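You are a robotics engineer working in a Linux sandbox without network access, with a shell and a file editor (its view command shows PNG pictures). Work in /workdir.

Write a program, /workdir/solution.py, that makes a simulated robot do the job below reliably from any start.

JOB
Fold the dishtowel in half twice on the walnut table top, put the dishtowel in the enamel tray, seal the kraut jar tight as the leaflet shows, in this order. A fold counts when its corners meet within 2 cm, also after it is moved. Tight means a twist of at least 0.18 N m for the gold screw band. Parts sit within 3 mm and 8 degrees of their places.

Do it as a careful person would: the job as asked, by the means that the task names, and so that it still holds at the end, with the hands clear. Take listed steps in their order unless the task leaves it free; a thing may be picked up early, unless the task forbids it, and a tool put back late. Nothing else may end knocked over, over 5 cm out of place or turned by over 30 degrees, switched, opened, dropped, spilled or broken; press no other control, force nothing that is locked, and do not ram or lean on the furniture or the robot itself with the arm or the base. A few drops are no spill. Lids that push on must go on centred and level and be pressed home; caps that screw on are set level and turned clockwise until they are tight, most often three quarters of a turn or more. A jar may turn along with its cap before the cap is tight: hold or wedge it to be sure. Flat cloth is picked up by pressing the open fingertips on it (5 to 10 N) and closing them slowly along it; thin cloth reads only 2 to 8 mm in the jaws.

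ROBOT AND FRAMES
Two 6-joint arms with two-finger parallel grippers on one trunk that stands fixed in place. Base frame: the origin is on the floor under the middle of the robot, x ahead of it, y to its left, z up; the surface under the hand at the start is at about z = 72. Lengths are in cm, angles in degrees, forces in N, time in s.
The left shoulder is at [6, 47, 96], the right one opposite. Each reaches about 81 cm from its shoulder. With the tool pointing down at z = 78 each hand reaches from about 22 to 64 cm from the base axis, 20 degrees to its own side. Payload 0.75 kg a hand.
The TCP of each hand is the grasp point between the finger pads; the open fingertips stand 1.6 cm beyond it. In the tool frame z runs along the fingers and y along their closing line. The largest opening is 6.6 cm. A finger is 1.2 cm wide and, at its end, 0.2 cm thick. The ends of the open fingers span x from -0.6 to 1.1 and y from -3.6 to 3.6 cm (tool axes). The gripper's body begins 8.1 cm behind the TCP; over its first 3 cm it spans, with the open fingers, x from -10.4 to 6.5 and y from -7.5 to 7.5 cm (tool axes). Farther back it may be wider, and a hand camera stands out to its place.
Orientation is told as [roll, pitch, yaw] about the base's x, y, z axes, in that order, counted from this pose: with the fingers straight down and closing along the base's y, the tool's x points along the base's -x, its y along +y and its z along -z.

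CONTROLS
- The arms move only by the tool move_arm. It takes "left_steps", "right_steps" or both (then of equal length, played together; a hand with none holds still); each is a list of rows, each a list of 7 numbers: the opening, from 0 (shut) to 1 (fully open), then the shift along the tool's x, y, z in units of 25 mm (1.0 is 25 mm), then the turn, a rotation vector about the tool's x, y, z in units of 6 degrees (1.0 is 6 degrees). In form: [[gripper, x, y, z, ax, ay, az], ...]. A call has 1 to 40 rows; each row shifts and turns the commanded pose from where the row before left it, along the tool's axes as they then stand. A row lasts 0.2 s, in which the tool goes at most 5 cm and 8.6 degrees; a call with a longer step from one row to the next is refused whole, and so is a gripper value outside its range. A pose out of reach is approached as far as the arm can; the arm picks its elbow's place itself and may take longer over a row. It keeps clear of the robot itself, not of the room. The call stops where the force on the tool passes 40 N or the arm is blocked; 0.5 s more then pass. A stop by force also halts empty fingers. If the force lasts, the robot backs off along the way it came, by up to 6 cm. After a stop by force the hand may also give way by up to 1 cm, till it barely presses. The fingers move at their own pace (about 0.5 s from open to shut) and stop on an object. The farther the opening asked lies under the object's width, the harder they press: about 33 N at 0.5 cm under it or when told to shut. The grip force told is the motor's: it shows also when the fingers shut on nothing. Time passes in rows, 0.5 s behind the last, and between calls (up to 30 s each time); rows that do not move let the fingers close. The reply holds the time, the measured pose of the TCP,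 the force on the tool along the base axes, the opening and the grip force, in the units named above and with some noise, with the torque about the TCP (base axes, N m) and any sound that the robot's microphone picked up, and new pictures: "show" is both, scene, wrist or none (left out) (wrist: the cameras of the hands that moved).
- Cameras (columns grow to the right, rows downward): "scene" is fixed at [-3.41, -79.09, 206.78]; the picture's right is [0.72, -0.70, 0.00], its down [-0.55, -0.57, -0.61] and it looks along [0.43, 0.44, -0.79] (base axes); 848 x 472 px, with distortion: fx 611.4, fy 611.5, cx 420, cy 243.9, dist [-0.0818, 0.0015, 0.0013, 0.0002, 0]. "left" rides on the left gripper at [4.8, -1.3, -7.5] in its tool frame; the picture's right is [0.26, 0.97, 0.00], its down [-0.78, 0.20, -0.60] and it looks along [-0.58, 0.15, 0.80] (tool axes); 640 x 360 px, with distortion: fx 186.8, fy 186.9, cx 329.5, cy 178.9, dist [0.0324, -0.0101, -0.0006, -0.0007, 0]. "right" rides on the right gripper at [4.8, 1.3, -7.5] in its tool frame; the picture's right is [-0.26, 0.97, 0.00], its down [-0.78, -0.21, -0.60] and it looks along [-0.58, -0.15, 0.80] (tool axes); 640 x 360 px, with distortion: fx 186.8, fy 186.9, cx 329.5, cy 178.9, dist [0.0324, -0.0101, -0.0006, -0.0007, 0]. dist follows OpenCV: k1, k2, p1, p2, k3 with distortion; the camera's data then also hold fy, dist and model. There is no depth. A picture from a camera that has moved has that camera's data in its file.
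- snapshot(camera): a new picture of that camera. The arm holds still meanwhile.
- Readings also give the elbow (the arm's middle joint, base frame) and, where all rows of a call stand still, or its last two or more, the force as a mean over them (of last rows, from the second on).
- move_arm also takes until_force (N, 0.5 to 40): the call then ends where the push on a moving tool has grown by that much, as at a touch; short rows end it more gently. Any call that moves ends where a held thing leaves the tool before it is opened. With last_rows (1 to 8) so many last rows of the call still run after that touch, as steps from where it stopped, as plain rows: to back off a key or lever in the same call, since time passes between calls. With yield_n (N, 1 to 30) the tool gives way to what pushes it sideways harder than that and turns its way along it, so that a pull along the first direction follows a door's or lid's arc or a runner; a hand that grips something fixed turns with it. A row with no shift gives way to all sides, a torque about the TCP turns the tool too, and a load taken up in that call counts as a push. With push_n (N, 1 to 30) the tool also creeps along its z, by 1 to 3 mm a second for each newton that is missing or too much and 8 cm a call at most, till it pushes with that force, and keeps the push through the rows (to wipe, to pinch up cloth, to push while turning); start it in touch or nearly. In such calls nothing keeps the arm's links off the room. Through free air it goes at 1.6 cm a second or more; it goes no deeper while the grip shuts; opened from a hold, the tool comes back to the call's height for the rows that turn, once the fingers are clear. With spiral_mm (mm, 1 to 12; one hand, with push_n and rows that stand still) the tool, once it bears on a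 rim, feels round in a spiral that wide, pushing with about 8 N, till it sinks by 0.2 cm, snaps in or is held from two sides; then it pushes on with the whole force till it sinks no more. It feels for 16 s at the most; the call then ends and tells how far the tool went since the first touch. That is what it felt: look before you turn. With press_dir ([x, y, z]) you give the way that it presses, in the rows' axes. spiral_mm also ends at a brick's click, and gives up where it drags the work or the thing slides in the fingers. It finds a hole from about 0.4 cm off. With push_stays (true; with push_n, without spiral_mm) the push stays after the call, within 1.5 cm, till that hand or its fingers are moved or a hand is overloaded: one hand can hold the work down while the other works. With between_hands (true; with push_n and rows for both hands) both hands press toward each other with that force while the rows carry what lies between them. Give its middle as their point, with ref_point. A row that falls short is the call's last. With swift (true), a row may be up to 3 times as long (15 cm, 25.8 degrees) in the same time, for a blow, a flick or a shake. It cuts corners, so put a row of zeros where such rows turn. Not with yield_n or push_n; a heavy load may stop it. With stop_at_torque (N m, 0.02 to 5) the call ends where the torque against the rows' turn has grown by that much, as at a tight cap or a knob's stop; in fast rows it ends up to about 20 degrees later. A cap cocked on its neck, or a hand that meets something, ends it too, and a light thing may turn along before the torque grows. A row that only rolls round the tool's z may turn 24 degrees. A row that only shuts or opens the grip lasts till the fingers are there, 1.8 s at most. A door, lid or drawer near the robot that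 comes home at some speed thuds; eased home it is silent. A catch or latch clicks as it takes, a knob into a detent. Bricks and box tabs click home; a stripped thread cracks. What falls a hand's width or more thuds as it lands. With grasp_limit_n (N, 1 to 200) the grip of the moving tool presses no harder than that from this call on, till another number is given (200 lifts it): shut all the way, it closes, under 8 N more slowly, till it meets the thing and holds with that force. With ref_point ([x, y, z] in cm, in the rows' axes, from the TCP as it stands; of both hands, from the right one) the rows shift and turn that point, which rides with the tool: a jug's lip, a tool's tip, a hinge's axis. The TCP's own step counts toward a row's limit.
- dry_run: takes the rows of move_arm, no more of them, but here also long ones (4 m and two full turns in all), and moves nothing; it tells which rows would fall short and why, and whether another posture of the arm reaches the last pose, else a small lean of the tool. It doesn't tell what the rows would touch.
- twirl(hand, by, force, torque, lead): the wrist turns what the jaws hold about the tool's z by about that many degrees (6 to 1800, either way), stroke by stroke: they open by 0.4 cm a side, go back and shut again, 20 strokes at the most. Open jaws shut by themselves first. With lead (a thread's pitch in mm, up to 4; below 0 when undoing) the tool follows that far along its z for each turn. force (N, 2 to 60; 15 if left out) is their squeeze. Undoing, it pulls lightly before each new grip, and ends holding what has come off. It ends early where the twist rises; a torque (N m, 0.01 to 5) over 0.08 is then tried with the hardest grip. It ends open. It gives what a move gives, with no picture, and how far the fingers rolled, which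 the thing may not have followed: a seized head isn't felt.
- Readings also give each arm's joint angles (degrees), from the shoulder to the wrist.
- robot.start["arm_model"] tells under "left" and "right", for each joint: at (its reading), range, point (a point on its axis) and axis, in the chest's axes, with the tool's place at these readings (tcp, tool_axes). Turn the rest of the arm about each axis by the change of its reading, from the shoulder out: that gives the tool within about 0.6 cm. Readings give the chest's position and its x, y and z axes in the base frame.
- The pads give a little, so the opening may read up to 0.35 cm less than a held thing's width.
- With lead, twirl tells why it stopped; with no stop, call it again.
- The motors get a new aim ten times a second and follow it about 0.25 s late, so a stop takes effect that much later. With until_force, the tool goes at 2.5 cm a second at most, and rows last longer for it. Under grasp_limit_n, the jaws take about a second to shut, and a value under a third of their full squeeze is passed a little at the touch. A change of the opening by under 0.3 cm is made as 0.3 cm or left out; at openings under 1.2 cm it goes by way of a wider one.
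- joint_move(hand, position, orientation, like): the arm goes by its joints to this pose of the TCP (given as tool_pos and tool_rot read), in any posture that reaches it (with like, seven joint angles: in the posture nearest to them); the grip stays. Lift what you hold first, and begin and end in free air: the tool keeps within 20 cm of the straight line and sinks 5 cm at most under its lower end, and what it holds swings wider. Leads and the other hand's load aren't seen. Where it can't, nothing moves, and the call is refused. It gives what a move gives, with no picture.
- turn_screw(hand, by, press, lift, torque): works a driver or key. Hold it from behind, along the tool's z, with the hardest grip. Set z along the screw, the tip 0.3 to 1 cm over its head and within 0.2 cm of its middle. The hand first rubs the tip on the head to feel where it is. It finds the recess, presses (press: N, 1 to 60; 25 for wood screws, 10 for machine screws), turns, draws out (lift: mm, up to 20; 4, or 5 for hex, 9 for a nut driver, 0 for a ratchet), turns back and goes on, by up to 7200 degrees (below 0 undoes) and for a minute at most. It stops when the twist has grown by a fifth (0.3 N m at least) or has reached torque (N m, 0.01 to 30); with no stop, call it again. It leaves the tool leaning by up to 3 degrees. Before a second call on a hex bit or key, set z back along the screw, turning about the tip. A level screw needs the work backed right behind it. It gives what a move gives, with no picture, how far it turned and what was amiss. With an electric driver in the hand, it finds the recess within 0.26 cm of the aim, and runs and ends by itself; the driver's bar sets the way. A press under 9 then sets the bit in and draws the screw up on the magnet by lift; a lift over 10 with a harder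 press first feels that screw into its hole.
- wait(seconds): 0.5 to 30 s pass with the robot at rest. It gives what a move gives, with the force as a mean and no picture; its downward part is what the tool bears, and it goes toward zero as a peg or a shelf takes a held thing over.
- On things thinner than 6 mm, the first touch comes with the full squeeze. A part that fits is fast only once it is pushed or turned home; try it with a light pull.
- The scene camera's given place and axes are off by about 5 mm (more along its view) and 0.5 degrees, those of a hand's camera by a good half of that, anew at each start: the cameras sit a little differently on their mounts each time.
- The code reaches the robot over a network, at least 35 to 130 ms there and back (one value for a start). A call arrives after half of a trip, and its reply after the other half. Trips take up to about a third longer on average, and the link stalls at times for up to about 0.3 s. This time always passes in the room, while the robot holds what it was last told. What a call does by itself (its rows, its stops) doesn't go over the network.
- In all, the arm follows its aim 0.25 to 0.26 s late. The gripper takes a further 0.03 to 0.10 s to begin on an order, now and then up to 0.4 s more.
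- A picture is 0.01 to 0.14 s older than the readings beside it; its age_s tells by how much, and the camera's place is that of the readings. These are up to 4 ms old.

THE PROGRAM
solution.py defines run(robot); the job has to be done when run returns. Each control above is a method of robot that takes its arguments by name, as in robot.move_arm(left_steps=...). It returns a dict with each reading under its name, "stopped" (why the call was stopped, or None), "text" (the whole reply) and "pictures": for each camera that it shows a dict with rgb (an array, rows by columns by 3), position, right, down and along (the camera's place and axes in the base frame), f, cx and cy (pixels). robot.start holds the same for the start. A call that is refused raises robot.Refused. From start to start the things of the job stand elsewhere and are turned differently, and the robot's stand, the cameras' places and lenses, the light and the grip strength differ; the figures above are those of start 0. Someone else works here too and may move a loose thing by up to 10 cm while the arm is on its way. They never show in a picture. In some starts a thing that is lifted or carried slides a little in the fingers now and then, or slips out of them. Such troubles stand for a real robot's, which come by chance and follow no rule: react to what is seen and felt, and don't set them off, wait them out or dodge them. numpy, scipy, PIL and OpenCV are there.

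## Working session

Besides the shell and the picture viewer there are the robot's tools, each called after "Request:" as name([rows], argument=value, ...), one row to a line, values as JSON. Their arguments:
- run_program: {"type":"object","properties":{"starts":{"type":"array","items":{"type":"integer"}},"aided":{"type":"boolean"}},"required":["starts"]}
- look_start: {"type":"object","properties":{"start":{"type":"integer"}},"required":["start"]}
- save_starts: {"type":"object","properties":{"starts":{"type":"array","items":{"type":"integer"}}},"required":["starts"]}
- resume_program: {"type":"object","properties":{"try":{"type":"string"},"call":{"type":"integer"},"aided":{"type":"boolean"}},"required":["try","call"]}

Start 0 reads:
time_s: 0.0
left_tool_pos: [31.03, 17.06, 106.85]
left_tool_rot: [0.5, 0.5, 0.0]
left_wrist_force: [-0.6, -0.1, -0.5]
left_wrist_torque: [-0.02, -0.01, 0.02]
left_gripper_width: 6.6
left_grip_force: 0.0
left_joint angles: [50.1, 6.6, 0.0, 80.2, 0.1, 94.0, 50.0]
left_elbow: [11.99, 39.78, 125.11]
right_tool_pos: [34.13, -9.5, 97.31]
right_tool_rot: [-0.6, 0.4, 0.1]
right_wrist_force: [0.1, -0.2, 0.1]
right_wrist_torque: [-0.01, 0.02, -0.02]
right_gripper_width: 6.6
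right_grip_force: 0.1
right_joint angles: [53.2, 23.4, 0.0, 74.1, 0.0, 83.3, 53.0]
right_elbow: [16.4, -33.12, 121.2]
chest position: [-0.0, 0.01, 96.0]
chest axes: [[1.0, 0.0, 0.0], [0.0, 1.0, 0.0], [0.0, 0.0, 1.0]]
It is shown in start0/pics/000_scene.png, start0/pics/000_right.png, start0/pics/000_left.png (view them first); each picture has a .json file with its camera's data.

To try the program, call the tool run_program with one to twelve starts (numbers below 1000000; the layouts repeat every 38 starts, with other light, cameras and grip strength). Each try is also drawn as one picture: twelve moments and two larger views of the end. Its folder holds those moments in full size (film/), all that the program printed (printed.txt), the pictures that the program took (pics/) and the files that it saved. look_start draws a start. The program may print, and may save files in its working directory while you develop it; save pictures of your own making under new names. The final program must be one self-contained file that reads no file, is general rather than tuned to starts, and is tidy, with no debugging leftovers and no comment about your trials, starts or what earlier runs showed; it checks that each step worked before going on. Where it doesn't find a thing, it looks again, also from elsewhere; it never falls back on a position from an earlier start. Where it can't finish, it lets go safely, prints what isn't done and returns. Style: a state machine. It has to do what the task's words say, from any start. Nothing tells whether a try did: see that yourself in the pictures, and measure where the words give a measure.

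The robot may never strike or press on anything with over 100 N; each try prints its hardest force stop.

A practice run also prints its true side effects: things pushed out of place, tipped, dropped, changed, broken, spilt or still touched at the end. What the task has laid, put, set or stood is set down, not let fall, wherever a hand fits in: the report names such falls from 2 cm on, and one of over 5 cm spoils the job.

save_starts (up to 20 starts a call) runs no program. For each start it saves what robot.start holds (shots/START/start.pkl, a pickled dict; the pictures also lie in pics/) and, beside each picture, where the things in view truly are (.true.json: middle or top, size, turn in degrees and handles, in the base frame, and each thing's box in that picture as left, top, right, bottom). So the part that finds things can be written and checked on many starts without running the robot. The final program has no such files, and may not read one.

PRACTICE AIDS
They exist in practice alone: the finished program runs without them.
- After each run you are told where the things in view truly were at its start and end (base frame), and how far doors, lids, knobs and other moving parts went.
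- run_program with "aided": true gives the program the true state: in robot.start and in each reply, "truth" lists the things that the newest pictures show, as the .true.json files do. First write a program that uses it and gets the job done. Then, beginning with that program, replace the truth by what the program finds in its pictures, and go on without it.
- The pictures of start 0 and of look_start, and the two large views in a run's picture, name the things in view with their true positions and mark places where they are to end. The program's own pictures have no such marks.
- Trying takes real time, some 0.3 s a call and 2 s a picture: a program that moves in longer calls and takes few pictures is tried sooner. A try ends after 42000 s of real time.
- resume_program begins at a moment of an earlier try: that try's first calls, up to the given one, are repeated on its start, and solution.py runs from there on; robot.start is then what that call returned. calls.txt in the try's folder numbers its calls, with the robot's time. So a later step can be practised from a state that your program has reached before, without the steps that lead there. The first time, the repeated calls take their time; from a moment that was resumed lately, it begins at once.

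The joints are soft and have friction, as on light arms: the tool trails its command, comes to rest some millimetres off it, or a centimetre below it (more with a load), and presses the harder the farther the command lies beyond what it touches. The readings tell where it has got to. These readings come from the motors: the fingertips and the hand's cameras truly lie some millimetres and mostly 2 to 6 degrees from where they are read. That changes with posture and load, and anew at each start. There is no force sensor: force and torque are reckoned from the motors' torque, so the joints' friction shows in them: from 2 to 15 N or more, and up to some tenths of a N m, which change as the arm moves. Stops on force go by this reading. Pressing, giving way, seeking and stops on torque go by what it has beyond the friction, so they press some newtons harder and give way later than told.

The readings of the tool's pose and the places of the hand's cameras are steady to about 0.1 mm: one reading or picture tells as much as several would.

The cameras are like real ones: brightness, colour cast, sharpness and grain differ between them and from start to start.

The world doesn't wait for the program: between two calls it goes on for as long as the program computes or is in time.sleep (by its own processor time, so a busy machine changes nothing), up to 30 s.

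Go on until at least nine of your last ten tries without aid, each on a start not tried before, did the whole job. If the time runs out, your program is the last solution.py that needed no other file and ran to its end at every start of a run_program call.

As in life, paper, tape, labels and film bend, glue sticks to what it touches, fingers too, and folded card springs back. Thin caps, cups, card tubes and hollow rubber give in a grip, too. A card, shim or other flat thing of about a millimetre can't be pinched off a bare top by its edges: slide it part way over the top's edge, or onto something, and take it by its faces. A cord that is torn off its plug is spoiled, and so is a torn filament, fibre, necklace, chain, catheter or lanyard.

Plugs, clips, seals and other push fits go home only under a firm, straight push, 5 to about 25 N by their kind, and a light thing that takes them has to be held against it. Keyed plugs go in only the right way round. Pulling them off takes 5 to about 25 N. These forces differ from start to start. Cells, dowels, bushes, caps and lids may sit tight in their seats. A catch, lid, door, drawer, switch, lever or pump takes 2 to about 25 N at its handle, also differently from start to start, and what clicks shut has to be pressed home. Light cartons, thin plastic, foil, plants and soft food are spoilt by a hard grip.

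```bash
cd /workdir; ls -laR . | head -50; nproc; free -g; python3 -V; pip list 2>/dev/null | head -60
```

```text
.:
total 16
drwxr-xr-x  4 agent agent 4096 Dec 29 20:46 .
drwxr-xr-x 22 root  root  4096 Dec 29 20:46 ..
drwxr-xr-x  2 agent agent 4096 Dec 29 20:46 pics
drwxr-xr-x  3 agent agent 4096 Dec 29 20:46 start0

./pics:
total 8
drwxr-xr-x 2 agent agent 4096 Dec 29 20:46 .
drwxr-xr-x 4 agent agent 4096 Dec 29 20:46 ..

./start0:
total 12
drwxr-xr-x 3 agent agent 4096 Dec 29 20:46 .
drwxr-xr-x 4 agent agent 4096 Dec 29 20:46 ..
drwxr-xr-x 2 agent agent 4096 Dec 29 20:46 pics

./start0/pics:
total 1312
drwxr-xr-x 2 agent agent   4096 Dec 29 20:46 .
drwxr-xr-x 3 agent agent   4096 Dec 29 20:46 ..
-rw-r--r-- 1 agent agent    274 Jan  1  1970 000_left.json
-rw-r--r-- 1 agent agent 333945 Jan  1  1970 000_left.png
-rw-r--r-- 1 agent agent    277 Jan  1  1970 000_right.json
-rw-r--r-- 1 agent agent 353105 Jan  1  1970 000_right.png
-rw-r--r-- 1 agent agent    274 Jan  1  1970 000_scene.json
-rw-r--r-- 1 agent agent 629677 Jan  1  1970 000_scene.png
2
               total        used        free      shared  buff/cache   available
Mem:               3           0           3           0           0           3
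Swap:              0           0           0
Python 3.13.15
```

View /workdir/start0/pics/000_scene.png

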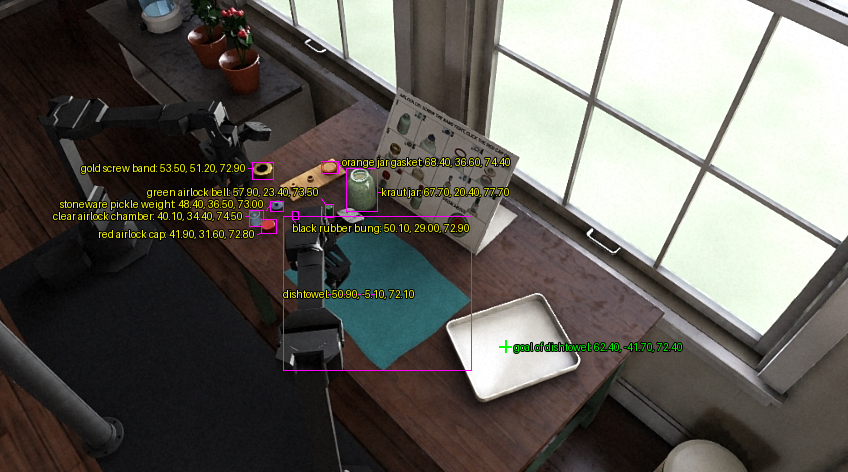

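View /workdir/start0/pics/000_right.png

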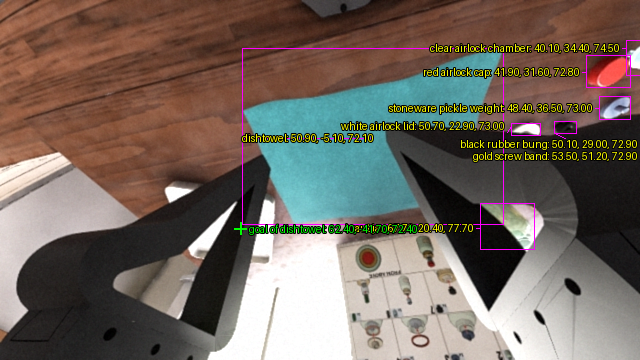

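View /workdir/start0/pics/000_left.png

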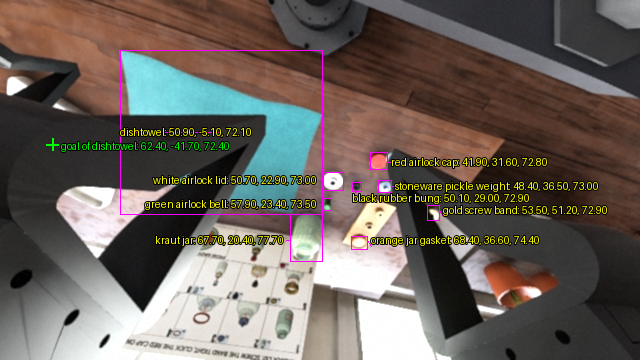

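Request:
save_starts(starts=[0,1,2,3,4,5,6,7,8,9,10,11,12,13,14,15,16,17,18,19])

```text
shots/0: start.pkl, pics/000_scene.true.json, pics/000_right.true.json, pics/000_left.true.json
shots/1: start.pkl, pics/000_scene.true.json, pics/000_right.true.json, pics/000_left.true.json
shots/2: start.pkl, pics/000_scene.true.json, pics/000_right.true.json, pics/000_left.true.json
shots/3: start.pkl, pics/000_scene.true.json, pics/000_right.true.json, pics/000_left.true.json
shots/4: start.pkl, pics/000_scene.true.json, pics/000_right.true.json, pics/000_left.true.json
shots/5: start.pkl, pics/000_scene.true.json, pics/000_right.true.json, pics/000_left.true.json
shots/6: start.pkl, pics/000_scene.true.json, pics/000_right.true.json, pics/000_left.true.json
shots/7: start.pkl, pics/000_scene.true.json, pics/000_right.true.json, pics/000_left.true.json
shots/8: start.pkl, pics/000_scene.true.json, pics/000_right.true.json, pics/000_left.true.json
shots/9: start.pkl, pics/000_scene.true.json, pics/000_right.true.json, pics/000_left.true.json
shots/10: start.pkl, pics/000_scene.true.json, pics/000_right.true.json, pics/000_left.true.json
shots/11: start.pkl, pics/000_scene.true.json, pics/000_right.true.json, pics/000_left.true.json
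shots/12: start.pkl, pics/000_scene.true.json, pics/000_right.true.json, pics/000_left.true.json
shots/13: start.pkl, pics/000_scene.true.json, pics/000_right.true.json, pics/000_left.true.json
shots/14: start.pkl, pics/000_scene.true.json, pics/000_right.true.json, pics/000_left.true.json
shots/15: start.pkl, pics/000_scene.true.json, pics/000_right.true.json, pics/000_left.true.json
shots/16: start.pkl, pics/000_scene.true.json, pics/000_right.true.json, pics/000_left.true.json
shots/17: start.pkl, pics/000_scene.true.json, pics/000_right.true.json, pics/000_left.true.json
shots/18: start.pkl, pics/000_scene.true.json, pics/000_right.true.json, pics/000_left.true.json
shots/19: start.pkl, pics/000_scene.true.json, pics/000_right.true.json, pics/000_left.true.json
```

```bash
cd /workdir; cat start0/pics/*.json; python3 -c "
import numpy, scipy, cv2, PIL
print(numpy.__version__, scipy.__version__, cv2.__version__, PIL.__version__)"; python3 -c "import matplotlib; print(matplotlib.__version__)"; df -h /workdir; which gcc g++ cc
```

```text
{"position": [26.25, 15.7, 114.3], "right": [-0.2561, 0.9666, 0.0118], "down": [0.7813, 0.1998, 0.5913], "along": [0.5692, 0.1606, -0.8064], "f": 186.8, "cx": 329.5, "cy": 178.9, "fy": 186.9, "dist": [0.0324, -0.0101, -0.0006, -0.0007, 0], "model": "radial", "age_s": 0.045}{"position": [29.34, -8.32, 104.71], "right": [0.254, 0.9671, -0.0119], "down": [0.7801, -0.1976, 0.5937], "along": [0.5718, -0.1601, -0.8046], "f": 186.8, "cx": 329.5, "cy": 178.9, "fy": 186.9, "dist": [0.0324, -0.0101, -0.0006, -0.0007, 0], "model": "radial", "age_s": 0.042}{"position": [-3.41, -79.09, 206.78], "right": [0.7182, -0.6958, 0.0], "down": [-0.549, -0.5668, -0.6143], "along": [0.4274, 0.4412, -0.7891], "f": 611.4, "cx": 420.0, "cy": 243.9, "fy": 611.5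, "dist": [-0.0818, 0.0015, 0.0013, 0.0002, 0], "model": "radial", "age_s": 0.069}2.3.5 1.16.1 4.12.0 12.3.0
Filesystem      Size  Used Avail Use% Mounted on
/dev/vda        252G  1.4G   80G   2% /Traceback (most recent call last):
  File "<string>", line 1, in <module>
    import matplotlib; print(matplotlib.__version__)
    ^^^^^^^^^^^^^^^^^
ModuleNotFoundError: No module named 'matplotlib'
which: no gcc in (/usr/local/sbin:/usr/local/bin:/usr/sbin:/usr/bin:/sbin:/bin)
which: no g++ in (/usr/local/sbin:/usr/local/bin:/usr/sbin:/usr/bin:/sbin:/bin)
which: no cc in (/usr/local/sbin:/usr/local/bin:/usr/sbin:/usr/bin:/sbin:/bin)
```

Request:
save_starts(starts=[20,21,22,23,24,25,26,27,28,29,30,31,32,33,34,35,36,37])

```text
shots/20: start.pkl, pics/000_scene.true.json, pics/000_right.true.json, pics/000_left.true.json
shots/21: start.pkl, pics/000_scene.true.json, pics/000_right.true.json, pics/000_left.true.json
shots/22: start.pkl, pics/000_scene.true.json, pics/000_right.true.json, pics/000_left.true.json
shots/23: start.pkl, pics/000_scene.true.json, pics/000_right.true.json, pics/000_left.true.json
shots/24: start.pkl, pics/000_scene.true.json, pics/000_right.true.json, pics/000_left.true.json
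shots/25: start.pkl, pics/000_scene.true.json, pics/000_right.true.json, pics/000_left.true.json
shots/26: start.pkl, pics/000_scene.true.json, pics/000_right.true.json, pics/000_left.true.json
shots/27: start.pkl, pics/000_scene.true.json, pics/000_right.true.json, pics/000_left.true.json
shots/28: start.pkl, pics/000_scene.true.json, pics/000_right.true.json, pics/000_left.true.json
shots/29: start.pkl, pics/000_scene.true.json, pics/000_right.true.json, pics/000_left.true.json
shots/30: start.pkl, pics/000_scene.true.json, pics/000_right.true.json, pics/000_left.true.json
shots/31: start.pkl, pics/000_scene.true.json, pics/000_right.true.json, pics/000_left.true.json
shots/32: start.pkl, pics/000_scene.true.json, pics/000_right.true.json, pics/000_left.true.json
shots/33: start.pkl, pics/000_scene.true.json, pics/000_right.true.json, pics/000_left.true.json
shots/34: start.pkl, pics/000_scene.true.json, pics/000_right.true.json, pics/000_left.true.json
shots/35: start.pkl, pics/000_scene.true.json, pics/000_right.true.json, pics/000_left.true.json
shots/36: start.pkl, pics/000_scene.true.json, pics/000_right.true.json, pics/000_left.true.json
shots/37: start.pkl, pics/000_scene.true.json, pics/000_right.true.json, pics/000_left.true.json
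```

```bash
cd /workdir; ls shots/0 shots/0/pics; cat shots/0/pics/000_scene.true.json; echo; python3 -c "
import pickle
d=pickle.load(open('shots/0/start.pkl','rb'))
for k,v in d.items():
    if k=='pictures':
        for c,p in v.items(): print(c,{a:(b if a!='rgb' else b.shape) for a,b in p.items()})
    else: print(k,':',v)
"
```

```text
shots/0:
pics
start.pkl

shots/0/pics:
000_left.json
000_left.png
000_left.true.json
000_right.json
000_right.png
000_right.true.json
000_scene.json
000_scene.png
000_scene.true.json
{"time_s": 0.0, "things": [{"name": "dishtowel", "centre": [50.9, -5.1, 72.1], "corners": [[35.7, 15.8, 72.1], [35.7, -24.4, 72.1], [65.5, -25.4, 72.1], [65.4, 14.9, 72.1]], "top_z": 72.2, "own_corners": [[35.7, 15.8, 72.1], [35.7, -24.4, 72.1], [65.5, -25.4, 72.1], [65.4, 14.9, 72.1]], "lies_open": 1.0, "box": [283, 216, 471, 370]}, {"name": "walnut table top", "top": [64.0, -3.0, 72.0], "size": [119.0, 69.0], "yaw": -90.0}, {"name": "enamel tray", "top": [62.4, -41.7, 72.4], "size": [21.0, 26.0], "yaw": -114.0}, {"name": "kraut jar", "centre": [67.7, 20.4, 77.7], "size": [8.2, 8.2, 11.5], "yaw": 87.0, "tilt": 0, "foot_top_z": [72.0, 83.5], "box": [346, 168, 377, 211]}, {"name": "stoneware pickle weight", "centre": [48.4, 36.5, 73.0], "size": [3.6, 3.6, 2.0], "yaw": -60.0, "tilt": 0, "foot_top_z": [72.0, 74.0], "box": [270, 201, 283, 211]}, {"name": "orange jar gasket", "centre": [68.4, 36.6, 74.4], "size": [5.1, 5.1, 0.4], "yaw": -96.0, "tilt": 0, "foot_top_z": [74.2, 74.6], "box": [321, 161, 338, 173]}, {"name": "white airlock lid", "centre": [50.7, 22.9, 73.0], "size": [5.1, 5.1, 2.0], "yaw": -70.0, "tilt": 0, "foot_top_z": [72.0, 74.0]}, {"name": "black rubber bung", "centre": [50.1, 29.0, 72.9], "size": [2.2, 2.2, 1.9], "yaw": 98.0, "tilt": 0, "foot_top_z":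 [72.0, 73.9], "box": [292, 211, 298, 219]}, {"name": "clear airlock chamber", "centre": [40.1, 34.4, 74.5], "size": [3.2, 3.2, 5.1], "yaw": 155.0, "tilt": 0, "foot_top_z": [72.0, 77.1], "box": [249, 210, 263, 226]}, {"name": "green airlock bell", "centre": [57.9, 23.4, 73.5], "size": [1.9, 1.9, 3.1], "yaw": -62.0, "tilt": 0, "foot_top_z": [72.0, 75.1], "box": [325, 204, 333, 217]}, {"name": "gold screw band", "centre": [53.5, 51.2, 72.9], "size": [5.8, 5.8, 1.9], "yaw": 62.0, "tilt": 0, "foot_top_z": [72.0, 73.9], "box": [252, 162, 273, 179]}, {"name": "red airlock cap", "centre": [41.9, 31.6, 72.8], "size": [3.8, 3.8, 1.6], "yaw": -80.0, "tilt": 0, "foot_top_z": [72.0, 73.6], "box": [261, 219, 276, 233]}]}
stopped : None
text : time_s: 0.0
left_tool_pos: [31.03, 17.06, 106.85]
left_tool_rot: [0.5, 0.5, 0.0]
left_wrist_force: [-0.6, -0.1, -0.5]
left_wrist_torque: [-0.02, -0.01, 0.02]
left_gripper_width: 6.6
left_grip_force: 0.0
left_joint angles: [50.1, 6.6, 0.0, 80.2, 0.1, 94.0, 50.0]
left_elbow: [11.99, 39.78, 125.11]
right_tool_pos: [34.13, -9.5, 97.31]
right_tool_rot: [-0.6, 0.4, 0.1]
right_wrist_force: [0.1, -0.2, 0.1]
right_wrist_torque: [-0.01, 0.02, -0.02]
right_gripper_width: 6.6
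right_grip_force: 0.1
right_joint angles: [53.2, 23.4, 0.0, 74.1, 0.0, 83.3, 53.0]
right_elbow: [16.4, -33.12, 121.2]
chest position: [-0.0, 0.01, 96.0]
chest axes: [[1.0, 0.0, 0.0], [0.0, 1.0, 0.0], [0.0, 0.0, 1.0]]
time_s : 0.0
left_tool_pos : [31.03, 17.06, 106.85]
left_tool_rot : [0.5, 0.5, 0.0]
left_wrist_force : [-0.6, -0.1, -0.5]
left_wrist_torque : [-0.02, -0.01, 0.02]
left_gripper_width : 6.6
left_grip_force : 0.0
left_joint angles : [50.1, 6.6, 0.0, 80.2, 0.1, 94.0, 50.0]
left_elbow : [11.99, 39.78, 125.11]
right_tool_pos : [34.13, -9.5, 97.31]
right_tool_rot : [-0.6, 0.4, 0.1]
right_wrist_force : [0.1, -0.2, 0.1]
right_wrist_torque : [-0.01, 0.02, -0.02]
right_gripper_width : 6.6
right_grip_force : 0.1
right_joint angles : [53.2, 23.4, 0.0, 74.1, 0.0, 83.3, 53.0]
right_elbow : [16.4, -33.12, 121.2]
chest position : [-0.0, 0.01, 96.0]
chest axes : [[1.0, 0.0, 0.0], [0.0, 1.0, 0.0], [0.0, 0.0, 1.0]]
scene {'position': array([ -3.41, -79.09, 206.78]), 'right': array([ 0.7182, -0.6958,  0.    ]), 'down': array([-0.549 , -0.5668, -0.6143]), 'along': array([ 0.4274,  0.4412, -0.7891]), 'f': 611.4, 'cx': 420.0, 'cy': 243.9, 'fy': 611.5, 'dist': array([-0.0818,  0.0015,  0.0013,  0.0002,  0.    ]), 'model': 'radial', 'age_s': 0.069, 'rgb': (472, 848, 3)}
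right {'position': array([ 29.34,  -8.32, 104.71]), 'right': array([ 0.254 ,  0.9671, -0.0119]), 'down': array([ 0.7801, -0.1976,  0.5937]), 'along': array([ 0.5718, -0.1601, -0.8046]), 'f': 186.8, 'cx': 329.5, 'cy': 178.9, 'fy': 186.9, 'dist': array([ 0.0324, -0.0101, -0.0006, -0.0007,  0.    ]), 'model': 'radial', 'age_s': 0.042, 'rgb': (360, 640, 3)}
left {'position': array([ 26.25,  15.7 , 114.3 ]), 'right': array([-0.2561,  0.9666,  0.0118]), 'down': array([0.7813, 0.1998, 0.5913]), 'along': array([ 0.5692,  0.1606, -0.8064]), 'f': 186.8, 'cx': 329.5, 'cy': 178.9, 'fy': 186.9, 'dist': array([ 0.0324, -0.0101, -0.0006, -0.0007,  0.    ]), 'model': 'radial', 'age_s': 0.045, 'rgb': (360, 640, 3)}
arm_model : {'left': {'at': [50.06, 6.55, 0.01, 80.2, 0.09, 94.04, 50.01], 'range': [[-175.0, 175.0], [-104.0, 70.0], [0.0, 0.0], [2.0, 178.0], [-175.0, 175.0], [-105.0, 126.0], [-175.0, 175.0]], 'point': [[6.0, 47.0, -4.8], [6.0, 47.0, 0.0], [6.0, 47.0, 0.0], [12.0, 39.84, 29.12], [24.81, 24.53, 30.26], [31.22, 16.87, 30.82], [31.12, 16.97, 20.35]], 'axis': [[0.0, 0.0, -1.0], [0.7667, 0.642, 0.0], [0.0, 0.0, 0.0], [0.7667, 0.642, 0.0], [-0.6409, 0.7655, -0.0566], [0.7668, 0.6419, -0.0016], [0.0101, -0.0096, 0.9999]], 'slides': [False, False, False, False, False, False, False], 'tcp': [31.03, 17.06, 10.85], 'tool_axes': [[-1.0, 0.0001, 0.0093], [0.0002, 1.0, 0.0095], [-0.0093, 0.0096, -0.9999]]}, 'right': {'at': [53.16, 23.39, 0.0, 74.05, -0.04, 83.3, 53.02], 'range': [[-175.0, 175.0], [-104.0, 70.0], [0.0, 0.0], [2.0, 178.0], [-175.0, 175.0], [-105.0, 126.0], [-175.0, 175.0]], 'point': [[6.0, -47.0, -4.81], [6.0, -47.0, 0.0], [6.0, -47.0, 0.0], [16.42, -33.09, 25.17], [28.31, -17.22, 22.58], [34.25, -9.29, 21.28], [34.18, -9.4, 10.81]], 'axis': [[0.0, 0.0, 1.0], [-0.8003, 0.5996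, 0.0], [0.0, 0.0, 0.0], [-0.8003, 0.5996, 0.0], [0.5945, 0.7936, -0.1295], [-0.8004, 0.5995, -0.0007], [-0.0073, -0.0108, -0.9999]], 'slides': [False, False, False, False, False, False, False], 'tcp': [34.11, -9.5, 1.31], 'tool_axes': [[-1.0, -0.0018, 0.0065], [-0.0019, 0.9999, -0.0108], [-0.0065, -0.0108, -0.9999]]}}
```

View /workdir/shots/0/pics/000_scene.png

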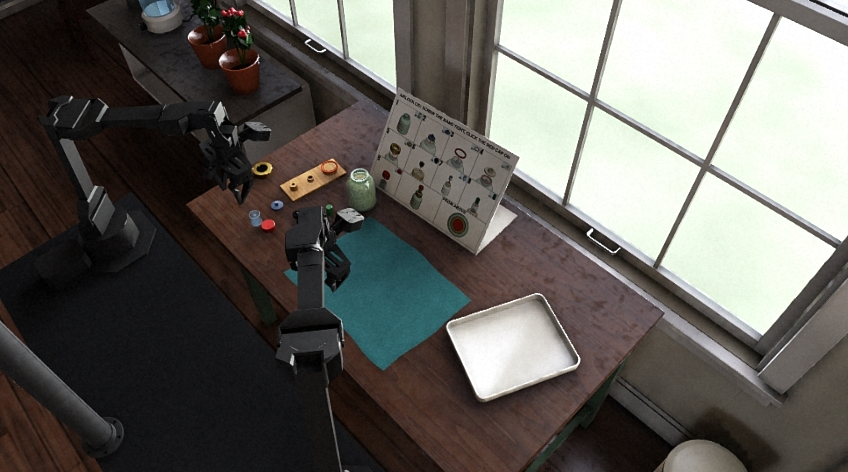

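```bash
cd /workdir; mkdir -p v; cat > ov.py <<'E'
import json,cv2,numpy as np
for s in range(38):
    T={}
    for c in ['scene','left','right']:
        for t in json.load(open(f'shots/{s}/pics/000_{c}.true.json'))['things']:
            T[t['name']]=t
    print('---',s)
    for n,t in T.items():
        print('  ',n,t.get('centre',t.get('top')),t.get('size'),t.get('yaw'),t.get('corners',''),t.get('foot_top_z',''))
E
python3 ov.py > ov.txt; head -80 ov.txt
python3 - <<'E'
import cv2,numpy as np
for k in range(0,38,6):
    ims=[]
    for s in range(k,k+6):
        if s<38:
            im=cv2.imread(f'shots/{s}/pics/000_scene.png'); 
            im=cv2.resize(im,(848,472)); cv2.putText(im,str(s),(10,30),0,1,(0,255,255),2)
        else: im=np.zeros((472,848,3),np.uint8)
        ims.append(im)
    cv2.imwrite(f'v/ov{k}.png',np.vstack([np.hstack(ims[i:i+2]) for i in (0,2,4)]))
E
```

```text
--- 0
   dishtowel [50.9, -5.1, 72.1] None None [[35.7, 15.8, 72.1], [35.7, -24.4, 72.1], [65.5, -25.4, 72.1], [65.4, 14.9, 72.1]] 
   walnut table top [64.0, -3.0, 72.0] [119.0, 69.0] -90.0  
   enamel tray [62.4, -41.7, 72.4] [21.0, 26.0] -114.0  
   kraut jar [67.7, 20.4, 77.7] [8.2, 8.2, 11.5] 87.0  [72.0, 83.5]
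   stoneware pickle weight [48.4, 36.5, 73.0] [3.6, 3.6, 2.0] -60.0  [72.0, 74.0]
   orange jar gasket [68.4, 36.6, 74.4] [5.1, 5.1, 0.4] -96.0  [74.2, 74.6]
   white airlock lid [50.7, 22.9, 73.0] [5.1, 5.1, 2.0] -70.0  [72.0, 74.0]
   black rubber bung [50.1, 29.0, 72.9] [2.2, 2.2, 1.9] 98.0  [72.0, 73.9]
   clear airlock chamber [40.1, 34.4, 74.5] [3.2, 3.2, 5.1] 155.0  [72.0, 77.1]
   green airlock bell [57.9, 23.4, 73.5] [1.9, 1.9, 3.1] -62.0  [72.0, 75.1]
   gold screw band [53.5, 51.2, 72.9] [5.8, 5.8, 1.9] 62.0  [72.0, 73.9]
   red airlock cap [41.9, 31.6, 72.8] [3.8, 3.8, 1.6] -80.0  [72.0, 73.6]
--- 1
   dishtowel [50.9, -5.1, 72.1] None None [[35.7, 15.8, 72.1], [35.7, -24.4, 72.1], [65.5, -25.4, 72.1], [65.4, 14.9, 72.1]] 
   walnut table top [64.0, -3.0, 72.0] [119.0, 69.0] -90.0  
   enamel tray [59.1, -40.7, 72.4] [21.0, 26.0] -93.0  
   kraut jar [65.4, 22.3, 77.7] [8.2, 8.2, 11.5] 76.0  [72.0, 83.5]
   stoneware pickle weight [49.2, 18.4, 73.0] [3.6, 3.6, 2.0] -146.0  [72.0, 74.0]
   orange jar gasket [73.1, 33.7, 74.4] [5.1, 5.1, 0.4] -105.0  [74.2, 74.6]
   white airlock lid [41.8, 34.9, 73.0] [5.1, 5.1, 2.0] 100.0  [72.0, 74.0]
   black rubber bung [59.5, 29.5, 72.9] [2.2, 2.2, 1.9] -139.0  [72.0, 73.9]
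   clear airlock chamber [34.9, 13.8, 73.7] [3.2, 3.2, 5.1] -112.0  [71.5, 75.8]
   green airlock bell [53.3, 38.0, 73.5] [1.9, 1.9, 3.1] -29.0  [72.0, 75.1]
   gold screw band [36.8, 20.1, 72.9] [5.8, 5.8, 1.9] -94.0  [72.0, 73.9]
   red airlock cap [34.3, 30.8, 72.8] [3.8, 3.8, 1.6] -14.0  [72.0, 73.6]
   airlock parts board [67.3, 35.2, 73.5] [8.0, 19.0, 3.0] -105.0  [72.0, 75.0]
--- 2
   dishtowel [43.9, -9.4, 72.1] None None [[27.8, -27.9, 72.1], [57.4, -30.4, 72.1], [59.4, 9.8, 72.1], [29.8, 12.3, 72.1]] 
   walnut table top [59.0, -8.0, 72.0] [119.0, 69.0] -90.0  
   enamel tray [50.6, -46.4, 72.4] [21.0, 26.0] -73.0  
   kraut jar [61.9, 19.6, 77.7] [8.2, 8.2, 11.5] -152.0  [72.0, 83.5]
   stoneware pickle weight [36.6, 20.6, 73.0] [3.6, 3.6, 2.0] -141.0  [72.0, 74.0]
   orange jar gasket [62.1, 35.1, 74.4] [5.1, 5.1, 0.4] -114.0  [74.2, 74.6]
   white airlock lid [34.6, 28.0, 73.0] [5.1, 5.1, 2.0] 180.0  [72.0, 74.0]
   black rubber bung [44.6, 16.0, 72.9] [2.2, 2.2, 1.9] -178.0  [72.0, 73.9]
   clear airlock chamber [61.9, 41.9, 74.5] [3.2, 3.2, 5.1] 108.0  [72.0, 77.1]
   green airlock bell [39.9, 37.5, 73.5] [1.9, 1.9, 3.1] 55.0  [72.0, 75.1]
   gold screw band [45.7, 24.5, 72.9] [5.8, 5.8, 1.9] -113.0  [72.0, 73.9]
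   red airlock cap [29.9, 17.8, 72.8] [3.8, 3.8, 1.6] -28.0  [72.0, 73.6]
   airlock parts board [56.7, 37.5, 73.5] [8.0, 19.0, 3.0] -114.0  [72.0, 75.0]
--- 3
   dishtowel [45.9, -0.1, 72.1] None None [[30.7, 20.8, 72.1], [30.7, -19.4, 72.1], [60.5, -20.4, 72.1], [60.4, 19.9, 72.1]] 
   walnut table top [59.0, 2.0, 72.0] [119.0, 69.0] -90.0  
   enamel tray [50.7, -34.0, 73.2] [22.0, 27.0, 2.5] -96.0  [72.0, 74.5]
   kraut jar [51.0, 30.5, 77.7] [8.2, 8.2, 11.5] 166.0  [72.0, 83.5]
   stoneware pickle weight [61.9, 26.5, 73.0] [3.6, 3.6, 2.0] 3.0  [72.0, 74.0]
   orange jar gasket [57.7, 45.5, 74.4] [5.1, 5.1, 0.4] -96.0  [74.2, 74.6]
   white airlock lid [37.8, 30.6, 73.0] [5.1, 5.1, 2.0] 128.0  [72.0, 74.0]
   black rubber bung [65.6, 43.7, 72.9] [2.2, 2.2, 1.9] 84.0  [72.0, 73.9]
   clear airlock chamber [51.9, 51.9, 74.5] [3.2, 3.2, 5.1] 129.0  [72.0, 77.1]
   green airlock bell [69.7, 31.0, 73.5] [1.9, 1.9, 3.1] -70.0  [72.0, 75.1]
   gold screw band [33.9, 46.8, 72.9] [5.8, 5.8, 1.9] -153.0  [72.0, 73.9]
   red airlock cap [29.0, 31.0, 72.8] [3.8, 3.8, 1.6] -39.0  [72.0, 73.6]
   airlock parts board [51.7, 46.2, 73.5] [8.0, 19.0, 3.0] -96.0  [72.0, 75.0]
--- 4
   dishtowel [45.9, -0.1, 72.1] None None [[30.7, 20.8, 72.1], [30.7, -19.4, 72.1], [60.5, -20.4, 72.1], [60.4, 19.9, 72.1]] 
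   walnut table top [59.0, 2.0, 72.0] [119.0, 69.0] -90.0  
   enamel tray [53.2, -38.2, 72.4] [21.0, 26.0] -89.0  
   kraut jar [56.6, 25.5, 77.7] [8.2, 8.2, 11.5] -81.0  [72.0, 83.5]
   stoneware pickle weight [52.5, 33.8, 73.0] [3.6, 3.6, 2.0] -3.0  [72.0, 74.0]
   orange jar gasket [54.8, 43.5, 74.4] [5.1, 5.1, 0.4] -103.0  [74.2, 74.6]
   white airlock lid [45.5, 31.3, 73.0] [5.1, 5.1, 2.0] -146.0  [72.0, 74.0]
   black rubber bung [62.1, 48.4, 72.9] [2.2, 2.2, 1.9] -80.0  [72.0, 73.9]
   clear airlock chamber [25.9, 31.7, 74.5] [3.2, 3.2, 5.1] 35.0  [72.0, 77.1]
   green airlock bell [66.7, 26.1, 73.5] [1.9, 1.9, 3.1] 24.0  [72.0, 75.1]
   gold screw band [35.3, 25.6, 72.9] [5.8, 5.8, 1.9] -27.0  [72.0, 73.9]
   red airlock cap [34.6, 40.8, 72.8] [3.8, 3.8, 1.6] 49.0  [72.0, 73.6]
   airlock parts board [49.0, 44.8, 73.5] [8.0, 19.0, 3.0] -103.0  [72.0, 75.0]
--- 5
   dishtowel [44.2, -0.2, 72.1] None None [[28.0, 20.0, 72.1], [29.8, -20.1, 72.1], [59.5, -19.8, 72.1], [57.7, 20.4, 72.1]] 
   walnut table top [59.0, 2.0, 72.0] [119.0, 69.0] -90.0  
   kraut jar [52.9, 33.0, 77.7] [8.2, 8.2, 11.5] -90.0  [72.0, 83.5]
   stoneware pickle weight [45.3, 54.7, 73.0] [3.6, 3.6, 2.0] -55.0  [72.0, 74.0]
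   orange jar gasket [56.5, 43.0, 74.4] [5.1, 5.1, 0.4] -90.0  [74.2, 74.6]
   white airlock lid [66.5, 47.4, 73.0] [5.1, 5.1, 2.0] -114.0  [72.0, 74.0]
   black rubber bung [51.9, 49.0, 72.9] [2.2, 2.2, 1.9] -23.0  [72.0, 73.9]
   clear airlock chamber [37.5, 26.7, 74.5] [3.2, 3.2, 5.1] 41.0  [72.0, 77.1]
   green airlock bell [72.1, 30.7, 73.5] [1.9, 1.9, 3.1] 37.0  [72.0, 75.1]
   gold screw band [28.6, 36.0, 72.9] [5.8, 5.8, 1.9] 167.0  [72.0, 73.9]
```

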